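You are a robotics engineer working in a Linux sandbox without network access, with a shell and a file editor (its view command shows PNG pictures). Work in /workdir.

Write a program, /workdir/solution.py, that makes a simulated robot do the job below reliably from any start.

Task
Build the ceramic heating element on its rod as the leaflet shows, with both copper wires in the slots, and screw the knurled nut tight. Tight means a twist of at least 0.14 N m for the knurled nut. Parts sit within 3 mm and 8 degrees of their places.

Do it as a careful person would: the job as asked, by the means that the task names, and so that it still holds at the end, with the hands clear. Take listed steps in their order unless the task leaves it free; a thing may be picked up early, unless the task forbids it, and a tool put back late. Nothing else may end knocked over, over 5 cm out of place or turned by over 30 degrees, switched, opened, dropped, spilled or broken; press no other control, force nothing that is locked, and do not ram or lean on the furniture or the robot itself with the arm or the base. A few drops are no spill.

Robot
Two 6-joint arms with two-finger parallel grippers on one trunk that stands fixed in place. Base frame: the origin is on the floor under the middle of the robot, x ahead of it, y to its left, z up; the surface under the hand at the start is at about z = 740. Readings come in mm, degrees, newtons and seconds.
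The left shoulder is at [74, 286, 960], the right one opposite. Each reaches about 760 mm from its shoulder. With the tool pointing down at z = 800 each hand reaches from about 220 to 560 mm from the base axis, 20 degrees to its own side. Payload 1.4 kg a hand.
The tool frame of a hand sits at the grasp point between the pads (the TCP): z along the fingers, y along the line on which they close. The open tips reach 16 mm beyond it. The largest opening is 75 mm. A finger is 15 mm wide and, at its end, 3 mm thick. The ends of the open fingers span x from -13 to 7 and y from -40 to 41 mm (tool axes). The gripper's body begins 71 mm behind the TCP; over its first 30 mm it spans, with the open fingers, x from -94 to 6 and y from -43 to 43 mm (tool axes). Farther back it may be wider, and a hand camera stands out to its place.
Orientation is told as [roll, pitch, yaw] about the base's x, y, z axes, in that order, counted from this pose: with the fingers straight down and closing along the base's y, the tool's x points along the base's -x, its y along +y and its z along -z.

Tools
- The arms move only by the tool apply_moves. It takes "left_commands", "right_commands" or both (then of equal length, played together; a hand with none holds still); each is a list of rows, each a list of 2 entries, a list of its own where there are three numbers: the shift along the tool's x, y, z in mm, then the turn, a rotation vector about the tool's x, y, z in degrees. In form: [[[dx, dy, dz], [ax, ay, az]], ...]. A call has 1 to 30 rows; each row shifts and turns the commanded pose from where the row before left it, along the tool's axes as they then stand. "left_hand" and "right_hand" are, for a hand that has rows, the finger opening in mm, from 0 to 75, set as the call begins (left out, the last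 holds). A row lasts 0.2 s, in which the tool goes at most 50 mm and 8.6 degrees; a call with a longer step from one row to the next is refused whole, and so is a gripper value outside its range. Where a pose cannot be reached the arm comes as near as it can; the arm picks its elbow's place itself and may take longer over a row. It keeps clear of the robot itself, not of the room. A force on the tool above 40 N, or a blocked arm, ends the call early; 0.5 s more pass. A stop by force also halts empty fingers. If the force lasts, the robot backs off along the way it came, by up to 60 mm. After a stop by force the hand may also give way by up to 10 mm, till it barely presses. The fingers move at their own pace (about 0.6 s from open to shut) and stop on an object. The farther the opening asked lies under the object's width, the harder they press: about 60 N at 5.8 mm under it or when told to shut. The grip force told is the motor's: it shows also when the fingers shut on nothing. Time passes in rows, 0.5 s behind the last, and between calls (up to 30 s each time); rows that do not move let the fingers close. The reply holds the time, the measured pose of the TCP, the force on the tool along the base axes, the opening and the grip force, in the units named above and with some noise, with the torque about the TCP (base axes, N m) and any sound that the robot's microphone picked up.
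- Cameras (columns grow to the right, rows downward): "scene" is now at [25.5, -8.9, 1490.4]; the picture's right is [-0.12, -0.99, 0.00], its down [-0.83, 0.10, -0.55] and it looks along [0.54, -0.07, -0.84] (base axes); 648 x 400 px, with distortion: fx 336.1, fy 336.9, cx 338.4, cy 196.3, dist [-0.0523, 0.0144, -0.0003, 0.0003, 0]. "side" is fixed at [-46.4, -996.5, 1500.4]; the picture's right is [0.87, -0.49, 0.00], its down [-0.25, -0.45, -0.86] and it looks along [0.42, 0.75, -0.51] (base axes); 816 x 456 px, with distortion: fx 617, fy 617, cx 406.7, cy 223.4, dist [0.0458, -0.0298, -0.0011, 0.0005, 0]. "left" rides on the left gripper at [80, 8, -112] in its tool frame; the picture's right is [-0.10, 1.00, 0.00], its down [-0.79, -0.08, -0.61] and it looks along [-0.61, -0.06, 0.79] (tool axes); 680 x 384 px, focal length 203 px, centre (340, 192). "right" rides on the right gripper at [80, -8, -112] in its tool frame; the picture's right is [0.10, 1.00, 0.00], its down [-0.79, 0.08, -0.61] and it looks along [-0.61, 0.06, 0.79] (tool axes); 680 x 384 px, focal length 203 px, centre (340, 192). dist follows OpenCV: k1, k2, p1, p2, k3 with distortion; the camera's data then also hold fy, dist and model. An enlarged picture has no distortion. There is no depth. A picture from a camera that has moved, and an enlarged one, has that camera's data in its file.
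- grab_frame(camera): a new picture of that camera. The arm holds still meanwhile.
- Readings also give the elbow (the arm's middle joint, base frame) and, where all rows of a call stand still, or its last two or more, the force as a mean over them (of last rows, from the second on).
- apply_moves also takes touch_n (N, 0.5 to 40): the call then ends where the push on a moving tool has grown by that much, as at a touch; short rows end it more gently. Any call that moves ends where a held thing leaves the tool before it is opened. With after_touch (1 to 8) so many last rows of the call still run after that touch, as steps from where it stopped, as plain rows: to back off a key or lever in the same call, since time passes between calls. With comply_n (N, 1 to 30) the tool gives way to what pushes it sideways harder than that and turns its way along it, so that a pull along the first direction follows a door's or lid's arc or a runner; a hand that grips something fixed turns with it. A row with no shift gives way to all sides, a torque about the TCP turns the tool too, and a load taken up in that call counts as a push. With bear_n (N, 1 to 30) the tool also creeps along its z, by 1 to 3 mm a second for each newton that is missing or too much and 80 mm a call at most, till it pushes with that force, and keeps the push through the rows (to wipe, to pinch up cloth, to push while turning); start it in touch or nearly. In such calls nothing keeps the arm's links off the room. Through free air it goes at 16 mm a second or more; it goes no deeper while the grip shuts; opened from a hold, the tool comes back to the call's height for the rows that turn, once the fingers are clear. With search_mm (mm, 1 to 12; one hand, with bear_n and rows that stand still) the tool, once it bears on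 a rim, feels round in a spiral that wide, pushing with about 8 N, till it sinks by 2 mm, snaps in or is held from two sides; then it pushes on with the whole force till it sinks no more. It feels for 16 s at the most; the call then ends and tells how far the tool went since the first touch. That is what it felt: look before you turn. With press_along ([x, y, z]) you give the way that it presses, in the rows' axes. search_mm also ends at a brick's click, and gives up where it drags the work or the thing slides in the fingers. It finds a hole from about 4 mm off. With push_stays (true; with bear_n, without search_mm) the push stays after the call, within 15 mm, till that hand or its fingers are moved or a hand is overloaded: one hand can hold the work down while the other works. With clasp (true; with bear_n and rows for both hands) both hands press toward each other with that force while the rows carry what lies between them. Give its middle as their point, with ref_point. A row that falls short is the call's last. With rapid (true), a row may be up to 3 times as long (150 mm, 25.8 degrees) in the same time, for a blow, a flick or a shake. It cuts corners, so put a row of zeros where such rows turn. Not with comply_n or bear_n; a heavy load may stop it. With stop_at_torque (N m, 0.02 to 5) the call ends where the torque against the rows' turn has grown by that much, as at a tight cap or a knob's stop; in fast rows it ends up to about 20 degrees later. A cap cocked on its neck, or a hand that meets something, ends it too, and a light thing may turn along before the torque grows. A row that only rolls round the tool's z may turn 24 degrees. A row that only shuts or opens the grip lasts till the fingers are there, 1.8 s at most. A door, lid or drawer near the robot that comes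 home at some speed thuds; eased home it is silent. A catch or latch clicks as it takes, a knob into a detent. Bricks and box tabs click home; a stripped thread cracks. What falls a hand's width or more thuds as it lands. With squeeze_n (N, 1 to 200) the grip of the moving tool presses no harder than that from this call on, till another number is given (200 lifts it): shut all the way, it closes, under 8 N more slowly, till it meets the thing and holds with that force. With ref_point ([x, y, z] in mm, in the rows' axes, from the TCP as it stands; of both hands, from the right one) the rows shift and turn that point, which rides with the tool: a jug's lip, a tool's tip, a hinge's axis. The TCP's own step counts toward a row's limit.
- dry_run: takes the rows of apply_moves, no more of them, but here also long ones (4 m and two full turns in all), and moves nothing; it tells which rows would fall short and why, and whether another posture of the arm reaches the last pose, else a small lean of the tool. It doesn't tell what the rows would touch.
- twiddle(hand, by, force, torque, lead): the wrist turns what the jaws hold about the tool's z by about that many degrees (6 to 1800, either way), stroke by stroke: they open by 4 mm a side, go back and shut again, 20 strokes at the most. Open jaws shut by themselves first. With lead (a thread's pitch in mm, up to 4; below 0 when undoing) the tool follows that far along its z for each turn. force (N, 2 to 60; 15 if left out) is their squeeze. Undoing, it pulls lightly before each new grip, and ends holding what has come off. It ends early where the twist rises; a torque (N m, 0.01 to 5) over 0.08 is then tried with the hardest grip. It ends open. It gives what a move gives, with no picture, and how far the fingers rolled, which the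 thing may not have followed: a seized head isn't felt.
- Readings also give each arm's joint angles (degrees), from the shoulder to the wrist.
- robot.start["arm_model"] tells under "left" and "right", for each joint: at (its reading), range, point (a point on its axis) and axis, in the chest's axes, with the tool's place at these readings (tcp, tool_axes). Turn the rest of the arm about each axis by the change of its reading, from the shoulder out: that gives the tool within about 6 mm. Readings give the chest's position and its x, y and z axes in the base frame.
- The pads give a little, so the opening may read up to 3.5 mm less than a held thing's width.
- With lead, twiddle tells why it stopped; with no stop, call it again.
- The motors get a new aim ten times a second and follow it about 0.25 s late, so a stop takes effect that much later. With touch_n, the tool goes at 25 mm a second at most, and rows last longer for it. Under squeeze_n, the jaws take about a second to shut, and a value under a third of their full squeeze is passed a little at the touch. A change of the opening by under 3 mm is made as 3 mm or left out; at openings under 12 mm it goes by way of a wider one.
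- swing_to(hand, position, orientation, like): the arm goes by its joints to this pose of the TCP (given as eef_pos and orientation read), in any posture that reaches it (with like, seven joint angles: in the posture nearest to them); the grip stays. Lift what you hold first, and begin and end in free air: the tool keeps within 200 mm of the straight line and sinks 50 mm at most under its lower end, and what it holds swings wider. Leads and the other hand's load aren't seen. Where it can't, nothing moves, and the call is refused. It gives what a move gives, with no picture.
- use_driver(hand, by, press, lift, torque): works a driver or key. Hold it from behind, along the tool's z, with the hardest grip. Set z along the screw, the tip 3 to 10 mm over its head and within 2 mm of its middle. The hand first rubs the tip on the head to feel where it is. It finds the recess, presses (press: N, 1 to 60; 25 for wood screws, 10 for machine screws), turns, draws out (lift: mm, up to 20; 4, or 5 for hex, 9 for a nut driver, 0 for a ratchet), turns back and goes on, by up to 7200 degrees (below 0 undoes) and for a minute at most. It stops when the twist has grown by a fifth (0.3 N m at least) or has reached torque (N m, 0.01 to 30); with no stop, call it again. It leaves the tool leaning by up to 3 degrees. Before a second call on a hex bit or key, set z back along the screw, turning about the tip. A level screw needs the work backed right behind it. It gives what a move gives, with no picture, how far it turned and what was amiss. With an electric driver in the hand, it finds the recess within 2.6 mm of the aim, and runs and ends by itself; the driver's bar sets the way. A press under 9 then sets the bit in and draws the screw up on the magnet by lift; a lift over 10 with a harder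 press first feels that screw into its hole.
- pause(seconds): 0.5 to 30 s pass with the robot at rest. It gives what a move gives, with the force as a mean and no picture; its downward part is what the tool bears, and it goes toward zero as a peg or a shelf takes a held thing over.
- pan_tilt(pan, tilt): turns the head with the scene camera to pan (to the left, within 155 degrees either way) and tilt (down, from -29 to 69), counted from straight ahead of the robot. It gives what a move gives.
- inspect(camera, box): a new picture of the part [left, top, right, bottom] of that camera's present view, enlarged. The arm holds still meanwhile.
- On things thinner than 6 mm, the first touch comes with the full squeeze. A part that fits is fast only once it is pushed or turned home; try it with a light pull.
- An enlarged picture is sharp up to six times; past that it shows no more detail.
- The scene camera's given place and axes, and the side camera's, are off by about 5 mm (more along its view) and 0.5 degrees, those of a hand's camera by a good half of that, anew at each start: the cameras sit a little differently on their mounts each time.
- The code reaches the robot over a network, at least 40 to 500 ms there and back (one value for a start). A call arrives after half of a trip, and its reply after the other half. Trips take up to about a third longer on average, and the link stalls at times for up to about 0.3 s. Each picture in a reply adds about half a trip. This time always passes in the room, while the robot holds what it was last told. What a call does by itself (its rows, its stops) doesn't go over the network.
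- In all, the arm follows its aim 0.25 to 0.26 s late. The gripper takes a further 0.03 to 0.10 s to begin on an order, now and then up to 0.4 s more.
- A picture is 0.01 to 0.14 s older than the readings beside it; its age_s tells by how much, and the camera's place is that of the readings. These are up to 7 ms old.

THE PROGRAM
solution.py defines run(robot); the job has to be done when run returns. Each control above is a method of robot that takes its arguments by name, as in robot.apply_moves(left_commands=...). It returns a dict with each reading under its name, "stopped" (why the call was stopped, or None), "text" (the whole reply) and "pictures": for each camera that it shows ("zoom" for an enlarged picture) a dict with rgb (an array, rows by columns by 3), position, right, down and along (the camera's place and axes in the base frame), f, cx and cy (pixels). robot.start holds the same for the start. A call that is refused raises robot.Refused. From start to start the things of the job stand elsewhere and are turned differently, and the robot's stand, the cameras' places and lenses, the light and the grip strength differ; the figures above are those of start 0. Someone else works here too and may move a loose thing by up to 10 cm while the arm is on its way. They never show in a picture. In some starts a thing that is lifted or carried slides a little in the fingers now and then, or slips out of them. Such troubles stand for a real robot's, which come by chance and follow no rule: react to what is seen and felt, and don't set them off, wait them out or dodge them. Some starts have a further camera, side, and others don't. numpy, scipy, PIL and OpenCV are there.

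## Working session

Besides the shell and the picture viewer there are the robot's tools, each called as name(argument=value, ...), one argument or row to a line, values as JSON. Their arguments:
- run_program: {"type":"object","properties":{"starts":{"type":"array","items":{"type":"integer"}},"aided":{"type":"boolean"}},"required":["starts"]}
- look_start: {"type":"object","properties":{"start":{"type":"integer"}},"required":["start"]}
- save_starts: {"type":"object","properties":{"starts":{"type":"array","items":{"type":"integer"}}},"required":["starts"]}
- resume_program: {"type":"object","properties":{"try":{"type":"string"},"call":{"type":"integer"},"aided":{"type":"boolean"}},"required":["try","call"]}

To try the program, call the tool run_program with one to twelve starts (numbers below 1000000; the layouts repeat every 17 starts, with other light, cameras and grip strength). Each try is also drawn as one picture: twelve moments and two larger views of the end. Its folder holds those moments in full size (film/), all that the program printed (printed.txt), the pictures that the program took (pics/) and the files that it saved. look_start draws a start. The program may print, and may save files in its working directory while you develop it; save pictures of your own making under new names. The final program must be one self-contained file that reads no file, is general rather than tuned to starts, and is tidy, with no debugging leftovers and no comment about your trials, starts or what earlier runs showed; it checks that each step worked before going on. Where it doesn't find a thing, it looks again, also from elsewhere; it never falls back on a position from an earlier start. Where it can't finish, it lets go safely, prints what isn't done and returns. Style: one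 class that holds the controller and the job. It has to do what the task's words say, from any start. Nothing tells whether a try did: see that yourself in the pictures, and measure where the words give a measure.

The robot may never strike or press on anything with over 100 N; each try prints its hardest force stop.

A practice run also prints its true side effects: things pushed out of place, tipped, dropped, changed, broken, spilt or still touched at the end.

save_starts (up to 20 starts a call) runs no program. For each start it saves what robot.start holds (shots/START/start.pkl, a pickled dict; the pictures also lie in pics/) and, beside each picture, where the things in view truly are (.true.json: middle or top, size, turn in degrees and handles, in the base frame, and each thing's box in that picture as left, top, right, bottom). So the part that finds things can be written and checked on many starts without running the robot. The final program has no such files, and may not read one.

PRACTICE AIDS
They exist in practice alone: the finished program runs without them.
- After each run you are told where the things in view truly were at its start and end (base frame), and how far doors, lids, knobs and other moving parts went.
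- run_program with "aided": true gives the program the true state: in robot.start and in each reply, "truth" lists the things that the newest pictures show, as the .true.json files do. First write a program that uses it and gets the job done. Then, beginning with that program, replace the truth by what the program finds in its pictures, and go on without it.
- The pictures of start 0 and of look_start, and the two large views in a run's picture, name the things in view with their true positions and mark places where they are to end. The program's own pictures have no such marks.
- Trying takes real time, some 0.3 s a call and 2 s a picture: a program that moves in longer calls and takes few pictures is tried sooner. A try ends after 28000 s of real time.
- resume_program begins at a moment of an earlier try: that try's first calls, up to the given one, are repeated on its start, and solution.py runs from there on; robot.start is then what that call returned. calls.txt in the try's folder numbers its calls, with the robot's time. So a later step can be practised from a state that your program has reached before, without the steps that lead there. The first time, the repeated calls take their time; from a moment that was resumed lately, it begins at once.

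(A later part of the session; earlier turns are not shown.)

View /tmp/m_a.png

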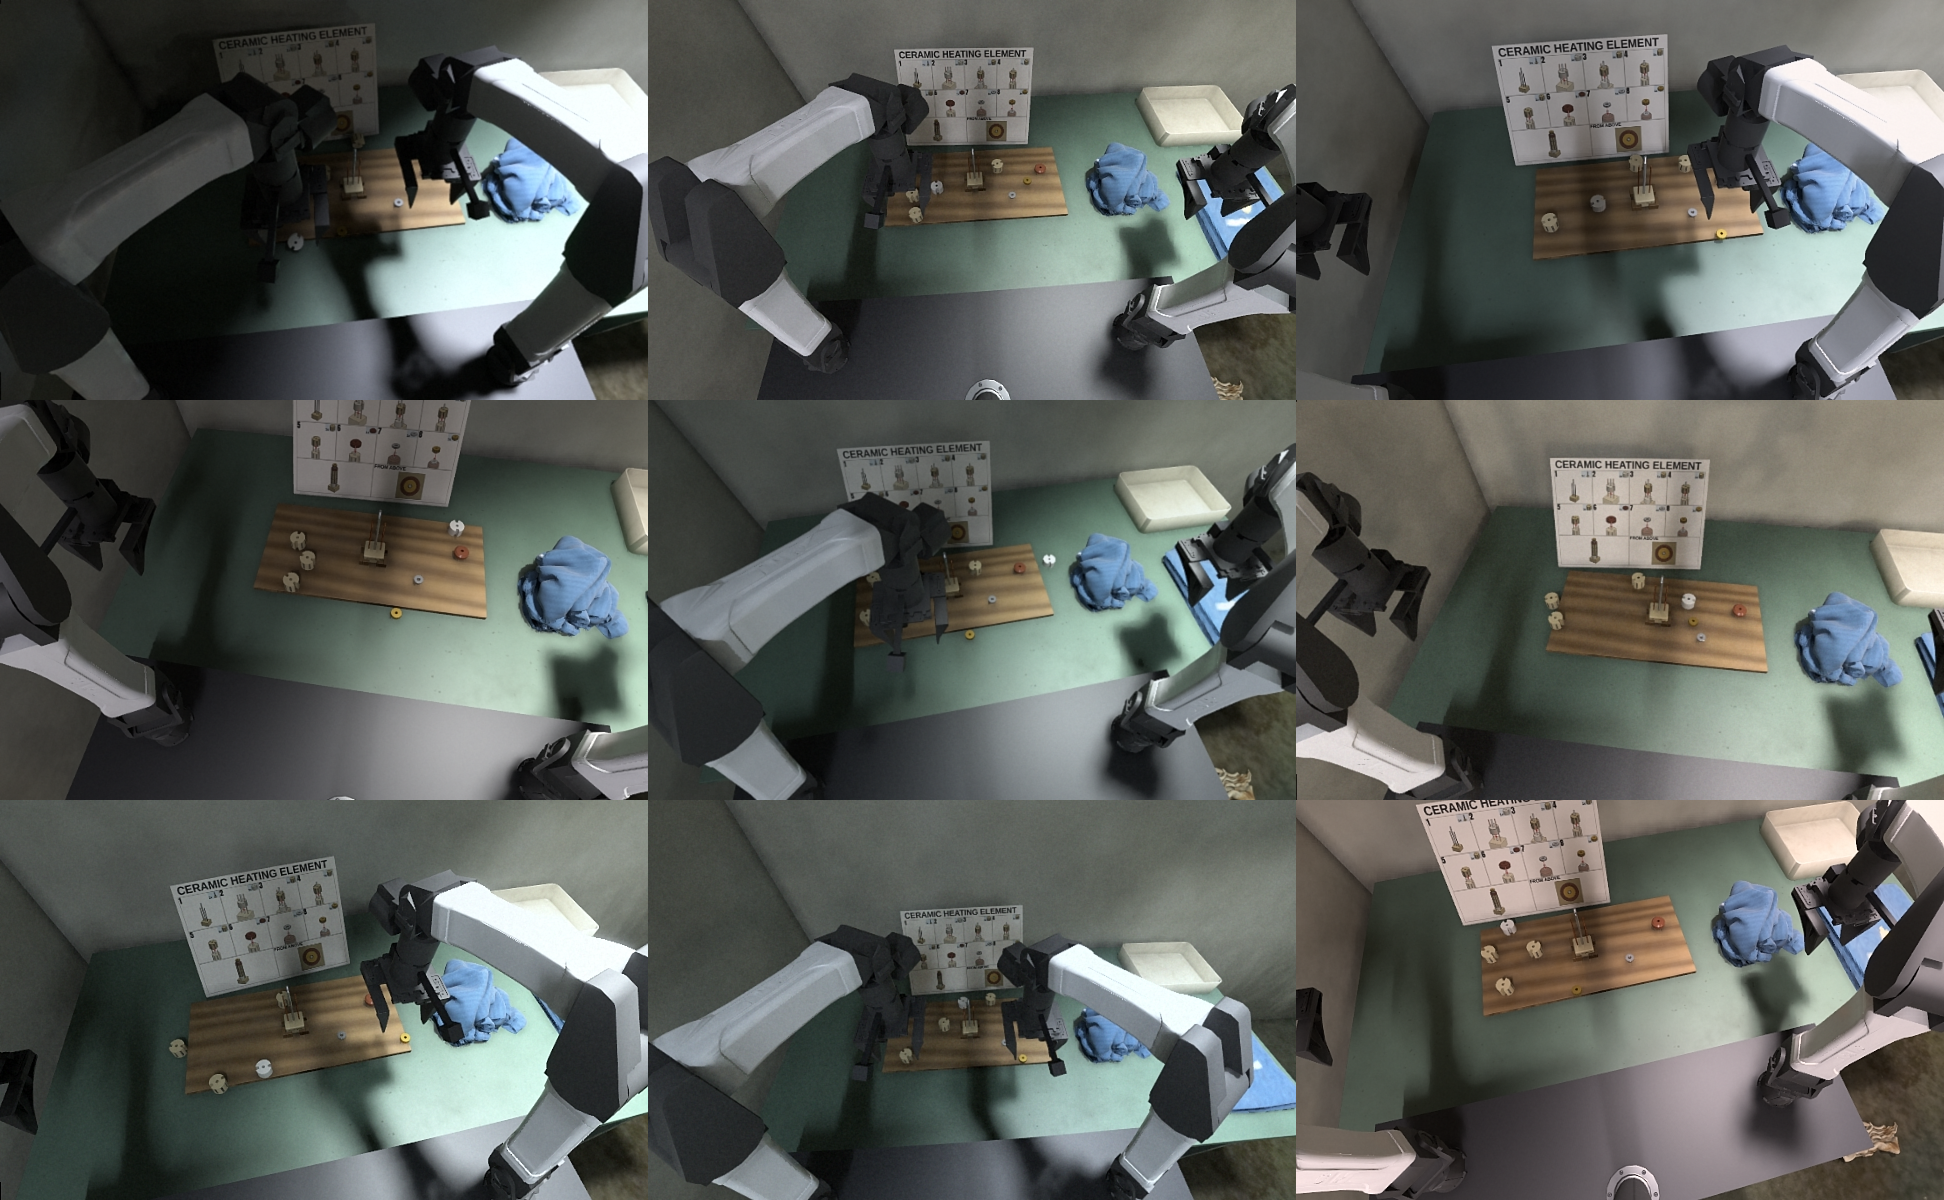

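View /tmp/m_b.png

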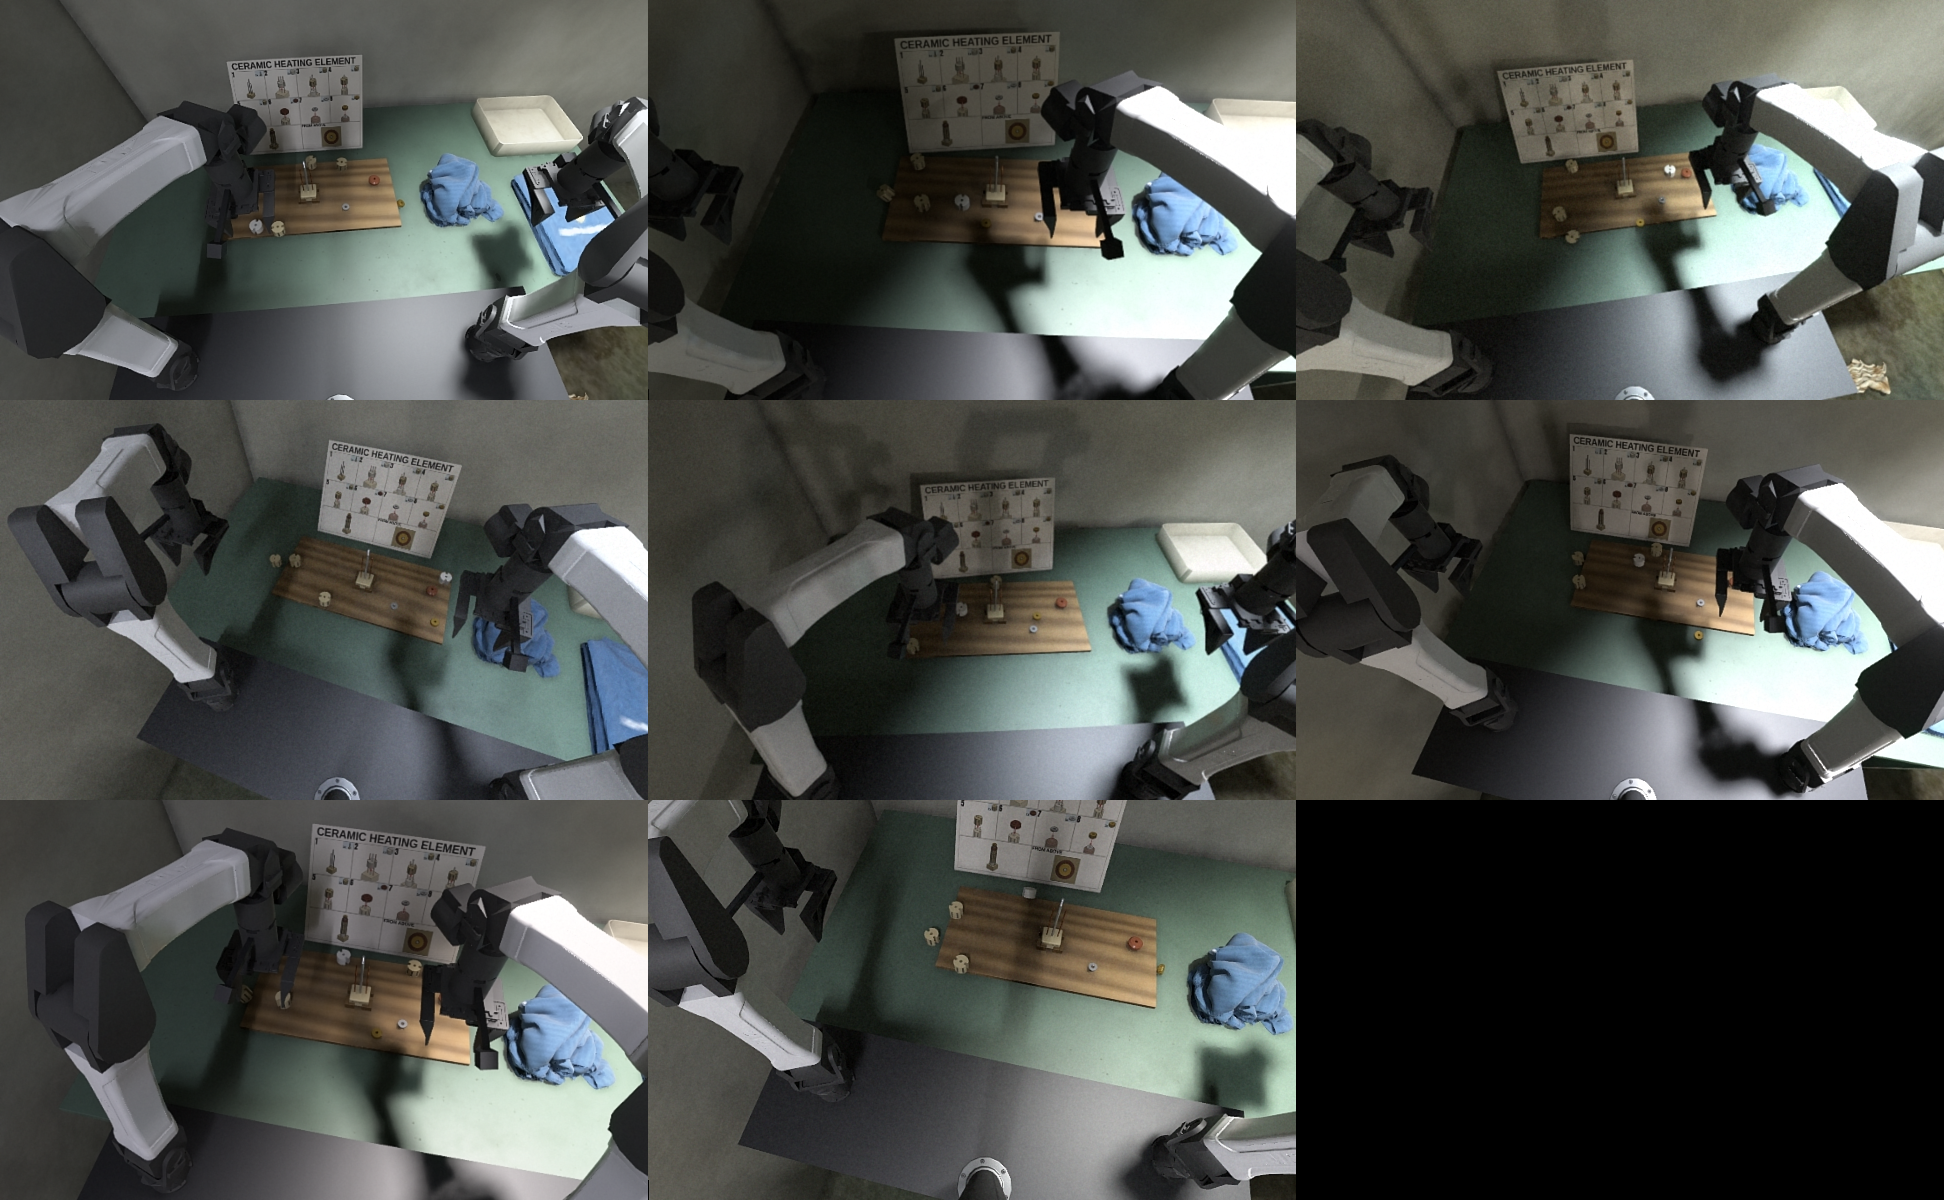

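```bash
cd /workdir && cat > solution.py <<'EOF'
import numpy as np, cv2, json
def proj(p, X):
    d=np.array(X,float)-p['position']
    x,y,z=d@p['right'],d@p['down'],d@p['along']
    x/=z;y/=z
    if 'dist' in p:
        k=p['dist'];r2=x*x+y*y;s=1+k[0]*r2+k[1]*r2*r2
        x*=s;y*=s
    return p['cx']+p['f']*x,p['cy']+p.get('fy',p['f'])*y
def run(robot):
    print([a for a in dir(robot) if not a.startswith('_')])
    print(robot.start['truth'])
    r=robot.inspect(camera='scene',box=[250,50,420,175])
    print(r['text']); print({k:(v if k!='rgb' else v.shape) for k,v in r['pictures']['zoom'].items()})
    for b in ([252,60,340,120],[330,60,418,120],[252,110,340,175],[330,110,418,175]):
        r=robot.inspect(camera='scene',box=b)
    p=robot.start['pictures']['scene']
    u,v=proj(p,[520,0,820])
    r=robot.inspect(camera='scene',box=[u-54,v-34,u+54,v+34])
    print({k:(v if k!='rgb' else v.shape) for k,v in r['pictures']['zoom'].items()})
    for X in ([500,270,760],[550,-160,760],[600,0,760]):
        u,v=proj(p,X)
        r=robot.inspect(camera='scene',box=[u-54,v-34,u+54,v+34])
    p=robot.start['pictures']['side']
    u,v=proj(p,[520,0,830])
    r=robot.inspect(camera='side',box=[u-68,v-45,u+68,v+45])
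    print(r['truth'])
EOF
```

```text
(no output)
```

run_program(
  starts=[5],
  aided=true,
)

```text
start 5: the program ran to its end; ended at 5 s after 10 calls; force stops 0; side effects: none; picture: runs/002_start5/film.png
truly, at the start (base frame, mm): cold spacer middle [567.0, -76.0, 763.0], turned 77.0 degrees; wound bobbin middle [467.0, 259.0, 766.0], turned 63.0 degrees; wound bobbin middle [535.0, 290.0, 754.0], turned 109.0 degrees; wound bobbin middle [620.0, 64.0, 766.0], turned 128.0 degrees; end disc middle [550.0, -210.0, 767.0], turned -90.0 degrees; thick washer middle [460.0, -110.0, 763.0], turned -90.0 degrees; knurled nut middle [505.0, -90.0, 759.0], turned 41.0 degrees; blue t-shirt middle [472.0, -448.0, 784.0], its own corners (two of the hem, then the upper outer ends) [[378.0, -456.0, 743.0], [482.0, -429.0, 742.0], [391.0, -576.0, 752.0], [403.0, -388.0, 741.0]], the middle of its top edge [582.0, -479.0, 744.0], 12% lying open; folded blue t-shirt middle [381.0, -802.0, 769.0], turned -89.0 degrees; folded blue t-shirt middle [387.0, -798.0, 749.0], turned -91.0 degrees
truly, at the end (base frame, mm): cold spacer middle [567.0, -76.0, 763.0], turned 77.0 degrees; wound bobbin middle [467.0, 259.0, 766.0], turned 63.0 degrees; wound bobbin middle [535.0, 290.0, 754.0], turned 109.0 degrees; wound bobbin middle [620.0, 64.0, 766.0], turned 128.0 degrees; end disc middle [550.0, -210.0, 767.0], turned -90.0 degrees; thick washer middle [460.0, -110.0, 763.0], turned -90.0 degrees; knurled nut middle [505.0, -90.0, 759.0], turned 41.0 degrees; blue t-shirt middle [472.0, -448.0, 784.0], its own corners (two of the hem, then the upper outer ends) [[378.0, -456.0, 743.0], [482.0, -429.0, 742.0], [391.0, -576.0, 752.0],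 [403.0, -388.0, 741.0]], the middle of its top edge [582.0, -479.0, 744.0], 12% lying open; folded blue t-shirt middle [381.0, -802.0, 769.0], turned -89.0 degrees; folded blue t-shirt middle [387.0, -798.0, 749.0], turned -91.0 degrees
{'name': 'folded blue t-shirt', 'centre': [381.0, -802.0, 769.0], 'size': [286.0, 372.0, 20.0], 'yaw': -89.0, 'tilt': 0, 'foot_top_z': [760.0, 779.0]}, {'name': 'folded blue t-shirt', 'centre': [387.0, -798.0, 749.0], 'size': [286.0, 372.0, 20.0], 'yaw': -91.0, 'tilt': 0, 'foot_top_z': [736.0, 762.0]}]
3.14 times; it has an f, cx and cy of its own
{'position': array([  29.5,    8.3, 1495. ]), 'right': array([ 0.109, -0.994,  0.   ]), 'down': array([-0.797 , -0.0874, -0.5976]), 'along': array([ 0.594 ,  0.0651, -0.8018]), 'f': 1059.4, 'cx': 334.8, 'cy': 464.6, 'age_s': 0.045, 'rgb': (398, 648, 3)}
{'position': array([  29.5,    8.3, 1495. ]), 'right': array([ 0.1089, -0.994 ,  0.    ]), 'down': array([-0.797 , -0.0873, -0.5976]), 'along': array([ 0.594 ,  0.0651, -0.8018]), 'f': 1968.5, 'cx': 177.9, 'cy': 167.8, 'age_s': 0.031, 'rgb': (398, 648, 3)}
[{'name': 'cold spacer', 'centre': [567.0, -76.0, 763.0], 'size': [35.0, 35.0, 22.0], 'yaw': 77.0, 'tilt': 0, 'foot_top_z': [752.0, 774.0]}, {'name': 'wound bobbin', 'centre': [467.0, 259.0, 766.0], 'size': [35.0, 35.0, 28.0], 'yaw': 63.0, 'tilt': 0, 'foot_top_z': [752.0, 780.0]}, {'name': 'wound bobbin', 'centre': [535.0, 290.0, 754.0], 'size': [35.0, 35.0, 28.0], 'yaw': 109.0, 'tilt': 0, 'foot_top_z': [740.0, 768.0]}, {'name': 'wound bobbin', 'centre': [620.0, 64.0, 766.0], 'size': [35.0, 35.0, 28.0], 'yaw': 128.0, 'tilt': 0, 'foot_top_z': [752.0, 780.0]}, {'name': 'end disc', 'centre': [550.0, -210.0, 767.0], 'size': [35.0, 35.0, 12.0], 'yaw': -90.0, 'tilt': 0, 'foot_top_z': [761.0, 773.0]},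 {'name': 'thick washer', 'centre': [460.0, -110.0, 763.0], 'size': [20.0, 20.0, 4.0], 'yaw': -90.0, 'tilt': 0, 'foot_top_z': [761.0, 765.0]}, {'name': 'knurled nut', 'centre': [505.0, -90.0, 759.0], 'size': [24.0, 24.0, 14.0], 'yaw': 41.0, 'tilt': 0, 'foot_top_z': [752.0, 766.0]}, {'name': 'blue t-shirt', 'centre': [472.0, -448.0, 784.0], 'corners': [[407.0, -595.0, 747.0], [556.0, -548.0, 742.0], [535.0, -372.0, 801.0], [382.0, -376.0, 743.0]], 'top_z': 884.0, 'own_corners': [[378.0, -456.0, 743.0], [482.0, -429.0, 742.0], [391.0, -576.0, 752.0], [403.0, -388.0, 741.0]], 'lies_open': 0.12, 'neck': [582.0, -479.0, 744.0]}, {'name': 'folded blue t-shirt', 'centre': [381.0, -802.0, 769.0], 'size': [286.0, 372.0, 20.0], 'yaw': -89.0, 'tilt': 0, 'foot_top_z': [760.0, 779.0]}, {'name': 'folded blue t-shirt', 'centre': [387.0, -798.0, 749.0], 'size': [286.0, 372.0, 20.0], 'yaw': -91.0, 'tilt': 0, 'foot_top_z': [736.0, 762.0]}]
```

```bash
cd /workdir && ls -R runs/002_start5 | head -60; cat runs/002_start5/printed.txt | cut -c1-400 | head -40; cat runs/002_start5/calls.txt
```

```text
runs/002_start5:
calls.txt
film
film.png
pics
printed.txt
solution.py

runs/002_start5/film:
00_0s.png
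01_0s.png
02_0s.png
03_0s.png
04_0s.png
05_0s.png
06_5s.png
07_5s.png
08_5s.png
09_5s.png
10_5s.png
11_5s.png

runs/002_start5/pics:
000_left.json
000_left.png
000_right.json
000_right.png
000_scene.json
000_scene.png
000_side.json
000_side.png
001_zoom.json
001_zoom.png
002_zoom.json
002_zoom.png
003_zoom.json
003_zoom.png
004_zoom.json
004_zoom.png
005_zoom.json
005_zoom.png
006_zoom.json
006_zoom.png
007_zoom.json
007_zoom.png
008_zoom.json
008_zoom.png
009_zoom.json
009_zoom.png
010_zoom.json
010_zoom.png
['Refused', 'start']
[{'name': 'cold spacer', 'centre': [567.0, -76.0, 763.0], 'size': [35.0, 35.0, 22.0], 'yaw': 77.0, 'tilt': 0, 'foot_top_z': [752.0, 774.0]}, {'name': 'wound bobbin', 'centre': [467.0, 259.0, 766.0], 'size': [35.0, 35.0, 28.0], 'yaw': 63.0, 'tilt': 0, 'foot_top_z': [752.0, 780.0]}, {'name': 'wound bobbin', 'centre': [535.0, 290.0, 754.0], 'size': [35.0, 35.0, 28.0], 'yaw': 109.0, 'tilt': 0, 'foot_t
3.14 times; it has an f, cx and cy of its own
{'position': array([  29.5,    8.3, 1495. ]), 'right': array([ 0.109, -0.994,  0.   ]), 'down': array([-0.797 , -0.0874, -0.5976]), 'along': array([ 0.594 ,  0.0651, -0.8018]), 'f': 1059.4, 'cx': 334.8, 'cy': 464.6, 'age_s': 0.045, 'rgb': (398, 648, 3)}
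{'position': array([  29.5,    8.3, 1495. ]), 'right': array([ 0.1089, -0.994 ,  0.    ]), 'down': array([-0.797 , -0.0873, -0.5976]), 'along': array([ 0.594 ,  0.0651, -0.8018]), 'f': 1968.5, 'cx': 177.9, 'cy': 167.8, 'age_s': 0.031, 'rgb': (398, 648, 3)}
[{'name': 'cold spacer', 'centre': [567.0, -76.0, 763.0], 'size': [35.0, 35.0, 22.0], 'yaw': 77.0, 'tilt': 0, 'foot_top_z': [752.0, 774.0]}, {'name': 'wound bobbin', 'centre': [467.0, 259.0, 766.0], 'size': [35.0, 35.0, 28.0], 'yaw': 63.0, 'tilt': 0, 'foot_top_z': [752.0, 780.0]}, {'name': 'wound bobbin', 'centre': [535.0, 290.0, 754.0], 'size': [35.0, 35.0, 28.0], 'yaw': 109.0, 'tilt': 0, 'foot_t
1 0.2 s inspect
2 0.7 s inspect
3 1.2 s inspect
4 1.7 s inspect
5 2.2 s inspect
6 2.6 s inspect
7 3.1 s inspect
8 3.6 s inspect
9 4.1 s inspect
10 4.6 s inspect
```

```bash
cd /workdir && cat > mos.py <<'EOF'
import sys,cv2,numpy as np
def mosaic(files,out,cols=2,scale=1.0,gamma=1.0):
    ims=[cv2.imread(f) if isinstance(f,str) else f for f in files]
    if gamma!=1: ims=[(255*(i/255.)**gamma).astype(np.uint8) for i in ims]
    h=max(i.shape[0] for i in ims); w=max(i.shape[1] for i in ims)
    ims=[cv2.copyMakeBorder(i,0,h-i.shape[0],0,w-i.shape[1],cv2.BORDER_CONSTANT) for i in ims]
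    for f,i in zip(files,ims):
        if isinstance(f,str): cv2.putText(i,f.split('/')[-1][:-4],(3,14),0,0.5,(0,255,255),1)
    while len(ims)%cols: ims.append(np.zeros_like(ims[0]))
    m=np.vstack([np.hstack(ims[i:i+cols]) for i in range(0,len(ims),cols)])
    if scale!=1: m=cv2.resize(m,None,fx=scale,fy=scale,interpolation=cv2.INTER_CUBIC if scale>1 else cv2.INTER_AREA)
    cv2.imwrite(out,m)
if __name__=='__main__':
    mosaic(sys.argv[5:],sys.argv[1],int(sys.argv[2]),float(sys.argv[3]),float(sys.argv[4]))
EOF
python3 mos.py /tmp/a.png 2 1.4 0.8 runs/002_start5/pics/00[2345]_zoom.png; python3 mos.py /tmp/b.png 2 1.2 0.8 runs/002_start5/pics/0{06,07,08,09,10}_zoom.png
```

```text
(no output)
```

View /tmp/a.png

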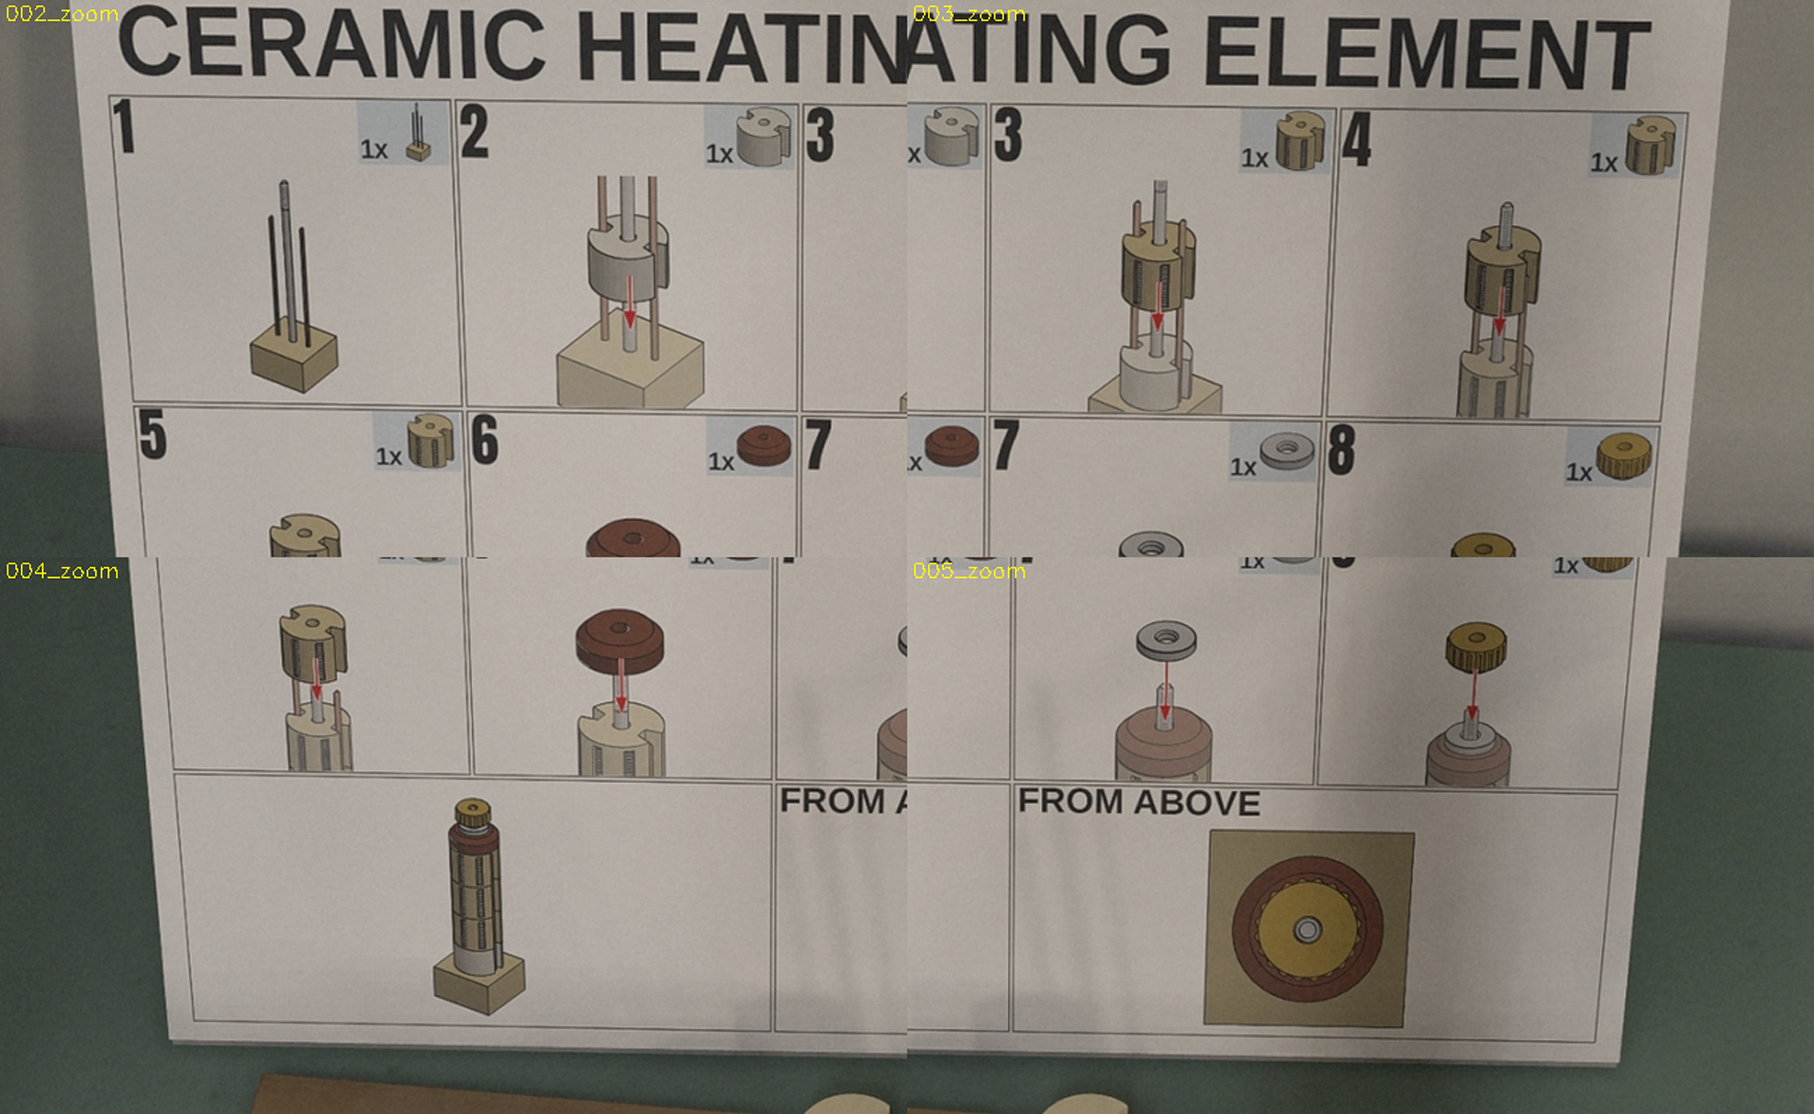

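View /tmp/b.png

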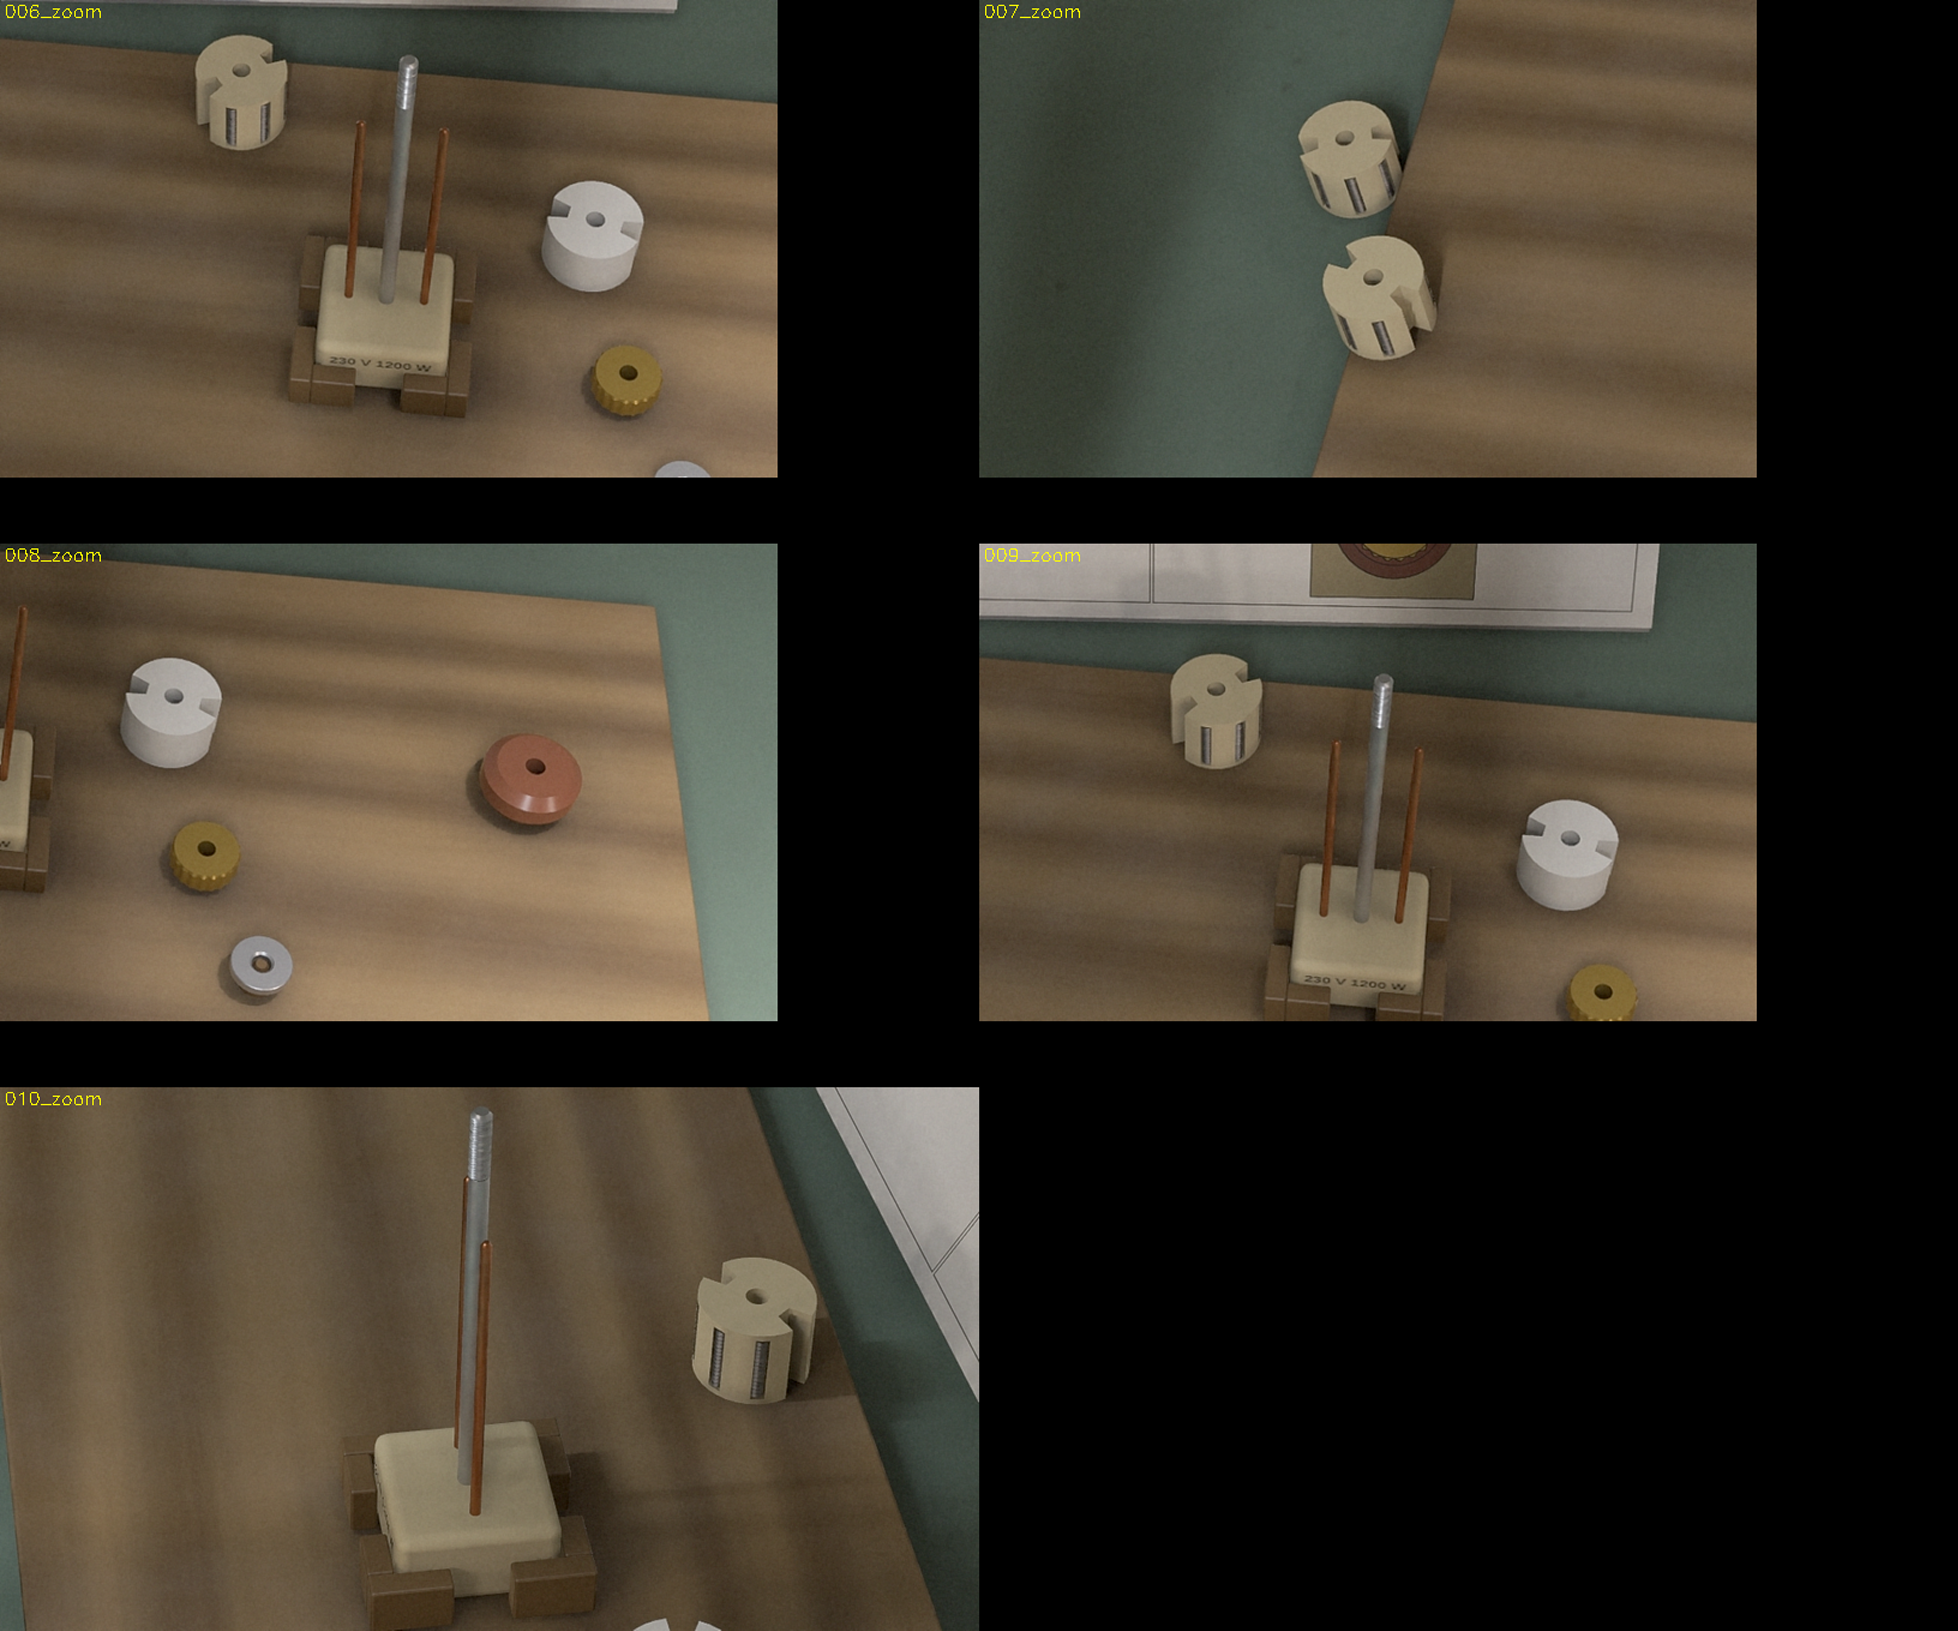

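```bash
mkdir -p /workdir/dev && cd /workdir && cat > dev/kin.py <<'EOF'
import numpy as np, pickle
from scipy.spatial.transform import Rotation as Rot
from scipy.optimize import least_squares
R0=np.diag([-1.,1,-1])
def rv(v): return Rot.from_rotvec(np.radians(v)).as_matrix()
class Arm:
    def __init__(s,m,chest):
        s.idx=[0,1,3,4,5,6]
        s.at=np.array(m['at'])[s.idx]; s.rng=np.array(m['range'])[s.idx]
        s.pt=np.array(m['point'])[s.idx]+chest; s.ax=np.array(m['axis'])[s.idx]
        s.ax/=np.linalg.norm(s.ax,axis=1)[:,None]
        s.tcp=np.array(m['tcp'])+chest; s.R=np.array(m['tool_axes']).T
    def fk(s,q):
        R=np.eye(3);t=np.zeros(3)
        for i in range(6):
            Ri=rv(s.ax[i]*(q[i]-s.at[i]))
            t=t+R@(s.pt[i]-Ri@s.pt[i]); R=R@Ri
        return R@s.tcp+t,R@s.R
    def ik(s,p,R,q0=None):
        def f(q):
            a,B=s.fk(q); return np.r_[a-p,200*Rot.from_matrix(B@R.T).as_rotvec()]
        rng=s.rng.copy(); rng[2,0]=16
        q0=np.array([s.at[0],40,80,40,90,0]) if q0 is None else q0
        r=least_squares(f,np.clip(q0,rng[:,0]+.1,rng[:,1]-.1),bounds=(rng[:,0],rng[:,1]))
        return r.x,np.linalg.norm(r.fun)
def tool(yaw,lean): return rv([0,0,yaw])@rv([0,-lean,0])@R0
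def arms(s=0):
    d=pickle.load(open(f'/workdir/shots/{s}/start.pkl','rb'))
    return {h:Arm(d['arm_model'][h],np.array(d['chest position'])) for h in ('left','right')}
if __name__=='__main__':
    A=arms(0)
    for s in (1,3,5):
        d=pickle.load(open(f'/workdir/shots/{s}/start.pkl','rb'))
        for h in A: print(A[h].fk(np.array(d[h+'_joint angles'])[A[h].idx])[0].round(1),d[h+'_eef_pos'])
    a=A['right']
    for P in ([520,0,915],[520,-50,915],[520,-100,915],[520,0,950]):
      print(P)
      for lean in (-60,-45,-30,-15,0,10,20,30,35,45,60,90):
        s=''
        for yaw in range(-150,211,10):
            q,e=a.ik(np.array(P),tool(yaw,lean),np.array([33,40,60,50,90,np.clip(33-yaw,-110,110)]))
            s+='#' if e<0.5 and q[2]>35 else '+' if e<.5 else '.'
        print(f'{lean:4d}',s)
EOF
python3 dev/kin.py
```

```text
[304.  140.9 982.1] [303.7, 141.1, 982.1]
[ 259.6 -468.6  980.7] [259.5, -469.1, 981.1]
[280.4 437.1 978.4] [280.8, 436.8, 978.5]
[ 241.9 -482.2 1031.8] [241.5, -482.7, 1031.5]
[ 267.2  455.  1008.5] [267.7, 454.9, 1008.9]
[ 257.  -467.2 1026.2] [257.0, -467.5, 1026.1]
[520, 0, 915]
 -60 .......#.....................+#......
 -45 ......##......................#......
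 -30 ......#+......................#......
 -15 ......+..............................
   0 .....................................
  10 .....................................
  20 .....................................
  30 ..............#########+.............
  35 .............###########+............
  45 ............#############+...........
  60 ............##############...........
  90 ............##############...........
[520, -50, 915]
 -60 ......##.....................##......
 -45 ......##....................+##......
 -30 ......##.....................##......
 -15 ......#+.....................##......
   0 .....................................
  10 .....................................
  20 .............++######++..............
  30 ...........+#############............
  35 ...........+#############+...........
  45 ...........###############...........
  60 ...........###############...........
  90 ...........##############............
[520, -100, 915]
 -60 .....###....................##.......
 -45 .....###....................###......
 -30 .....###....................###......
 -15 .....###....................##.......
   0 ......#......................#.......
  10 .....................................
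  20 ..........+##############+...........
  30 ..........################...........
  35 ..........################...........
  45 ..........################...........
  60 ..........################...........
  90 ...........##############............
[520, 0, 950]
 -60 .......#......................#......
 -45 ......##......................#......
 -30 ......#.......................+......
 -15 .....................................
   0 .....................................
  10 .....................................
  20 .....................................
  30 ...............+######+..............
  35 ..............#########+.............
  45 .............############............
  60 ............##############...........
  90 ............##############...........
```

```bash
cd /workdir && cat > dev/base.py <<'EOF'
import numpy as np, cv2, pickle, time
from scipy.spatial.transform import Rotation as Rot
np.set_printoptions(precision=2,suppress=True,linewidth=200)
R0=np.diag([-1.,1,-1])
def rv(v): return Rot.from_rotvec(np.radians(v)).as_matrix()
def vr(R): return np.degrees(Rot.from_matrix(R).as_rotvec())
def tool(yaw,lean): return rv([0,0,yaw])@rv([0,-lean,0])@R0
def proj(p, X):
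    d=np.array(X,float)-p['position']
    x,y,z=d@p['right'],d@p['down'],d@p['along']
    x/=z;y/=z
    if 'dist' in p:
        k=p['dist'];r2=x*x+y*y;s=1+k[0]*r2+k[1]*r2*r2
        x*=s;y*=s
    return p['cx']+p['f']*x,p['cy']+p.get('fy',p['f'])*y
class Dev:
    def __init__(s,robot):
        s.robot=robot; s.r=robot.start; s.log=[]
        s.cmd={h:s.pose(h) for h in ('left','right')}
        s.cams=dict(robot.start['pictures'])
    def pose(s,h,r=None):
        r=r or s.r
        return np.array(r[h+'_eef_pos'],float),Rot.from_euler('xyz',r[h+'_orientation'],degrees=True).as_matrix()@R0
    def call(s,name,**k):
        r=getattr(s.robot,name)(**k)
        s.log.append((name,k,{a:b for a,b in r.items() if a!='pictures'},{c:{a:b for a,b in p.items() if a!='rgb'} for c,p in r.get('pictures',{}).items()}))
        if 'left_eef_pos' in r: s.r=r
        s.cams.update(r.get('pictures',{}))
        return r
    def rows(s,h,p,R,step=30,turn=8,hold=0,n=None):
        p0,Ra=s.cmd[h]; w=vr(Ra.T@R)
        n=n or max(1,int(np.ceil(max(np.linalg.norm(p-p0)/step,np.linalg.norm(w)/turn))))
        rows=[]
        for i in range(n):
            Ri=Ra@rv(w*i/n)
            rows.append([list(Ri.T@(p-p0)/n),list(w/n)])
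        return rows+[[[0,0,0],[0,0,0]]]*hold
    def move(s,h,p,R,step=30,turn=8,hold=0,grip=None,tag='',**k):
        p=np.array(p,float)
        rows=s.rows(h,p,R,step,turn,hold)
        if grip is not None: k[h+'_hand']=grip
        for i in range(0,len(rows),30):
            r=s.call('apply_moves',**{h+'_commands':rows[i:i+30]},**k)
            if r['stopped']: break
        s.cmd[h]=(p,R)
        s.show(h,tag); return r
    def show(s,h,tag=''):
        a,B=s.pose(h); p,R=s.cmd[h]; r=s.r
        print(len(s.log),tag,'t',r['t'],'cmd',p,'err',a-p,'rot',vr(B@R.T),'F',r[h+'_force'],'M',r[h+'_moment'],'gap',r[h+'_finger_gap'],r[h+'_finger_force'],'q',r[h+'_joint angles'],r['stopped'])
    def zoom(s,cam,X,z=6):
        if cam in('left','right'):
            p,R=s.pose(cam); sg=1 if cam=='left' else -1
            c=dict(position=p+R@np.array([80,8*sg,-112]),right=R@np.array([-.1*sg,.995,0]),down=R@np.array([-.787,-.08*sg,-.611]),along=R@np.array([-.608,-.061*sg,.791]),f=202.6,cx=340,cy=192); H,W=384,680
        else:
            c=s.cams[cam]; H,W=c['rgb'].shape[:2]
        u,v=proj(c,X); w,hh=W/z/2,H/z/2
        u=np.clip(u,w,W-w);v=np.clip(v,hh,H-hh)
        return s.call('inspect',camera=cam,box=[float(u-w),float(v-hh),float(u+w),float(v+hh)])['pictures']['zoom']
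    def things(s,name):
        return [t for t in s.r['truth'] if t['name']==name]
    def save(s): pickle.dump(s.log,open('log.pkl','wb'))
EOF
cat > dev/e1.py <<'EOF'
def run(robot):
    d=Dev(robot); h='right'
    R=tool(30,35)
    r=d.move(h,[400,-150,980],tool(30,0)); print(r['text']); print(r.keys(), r['pictures'].keys())
    d.move(h,[470,-100,950],R)
    P=np.array([470,-100,950.])
    d.move(h,P,R,tag='still')
    d.call('pause',seconds=2); d.show(h,'pause')
    for ax in range(3):
        for st in [1,1,1,1,1,1,1,1,-1,-1,-1,-1,-1,-1,-1,-1]:
            P=P.copy();P[ax]+=st; d.move(h,P,R,tag=f'ax{ax} {st}')
    d.call('grab_frame',camera='right')
    d.zoom('side',P+[-40,0,50],4)
    d.zoom('scene',P+[-40,0,50],3)
    d.zoom('right',P,2)
    for g in (35,20,0):
        d.move(h,P,R,grip=g,hold=3); d.zoom('right',P,3)
    d.zoom('side',P+[-40,0,50],4)
    P=np.array([520,0,935.]);d.move(h,P,R,grip=40)
    d.call('grab_frame',camera='right')
    d.zoom('right',P-[0,0,30],2.5)
    d.zoom('right',P-[0,0,20],6)
    d.zoom('side',P+[-40,0,50],4)
    d.zoom('scene',P+[-40,0,0],3)
    r=d.call('dry_run',right_commands=[[[0,0,200],[0,0,0]]]); print(r)
    d.save()
EOF
cat dev/base.py dev/e1.py > solution.py
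```

```text
(no output)
```

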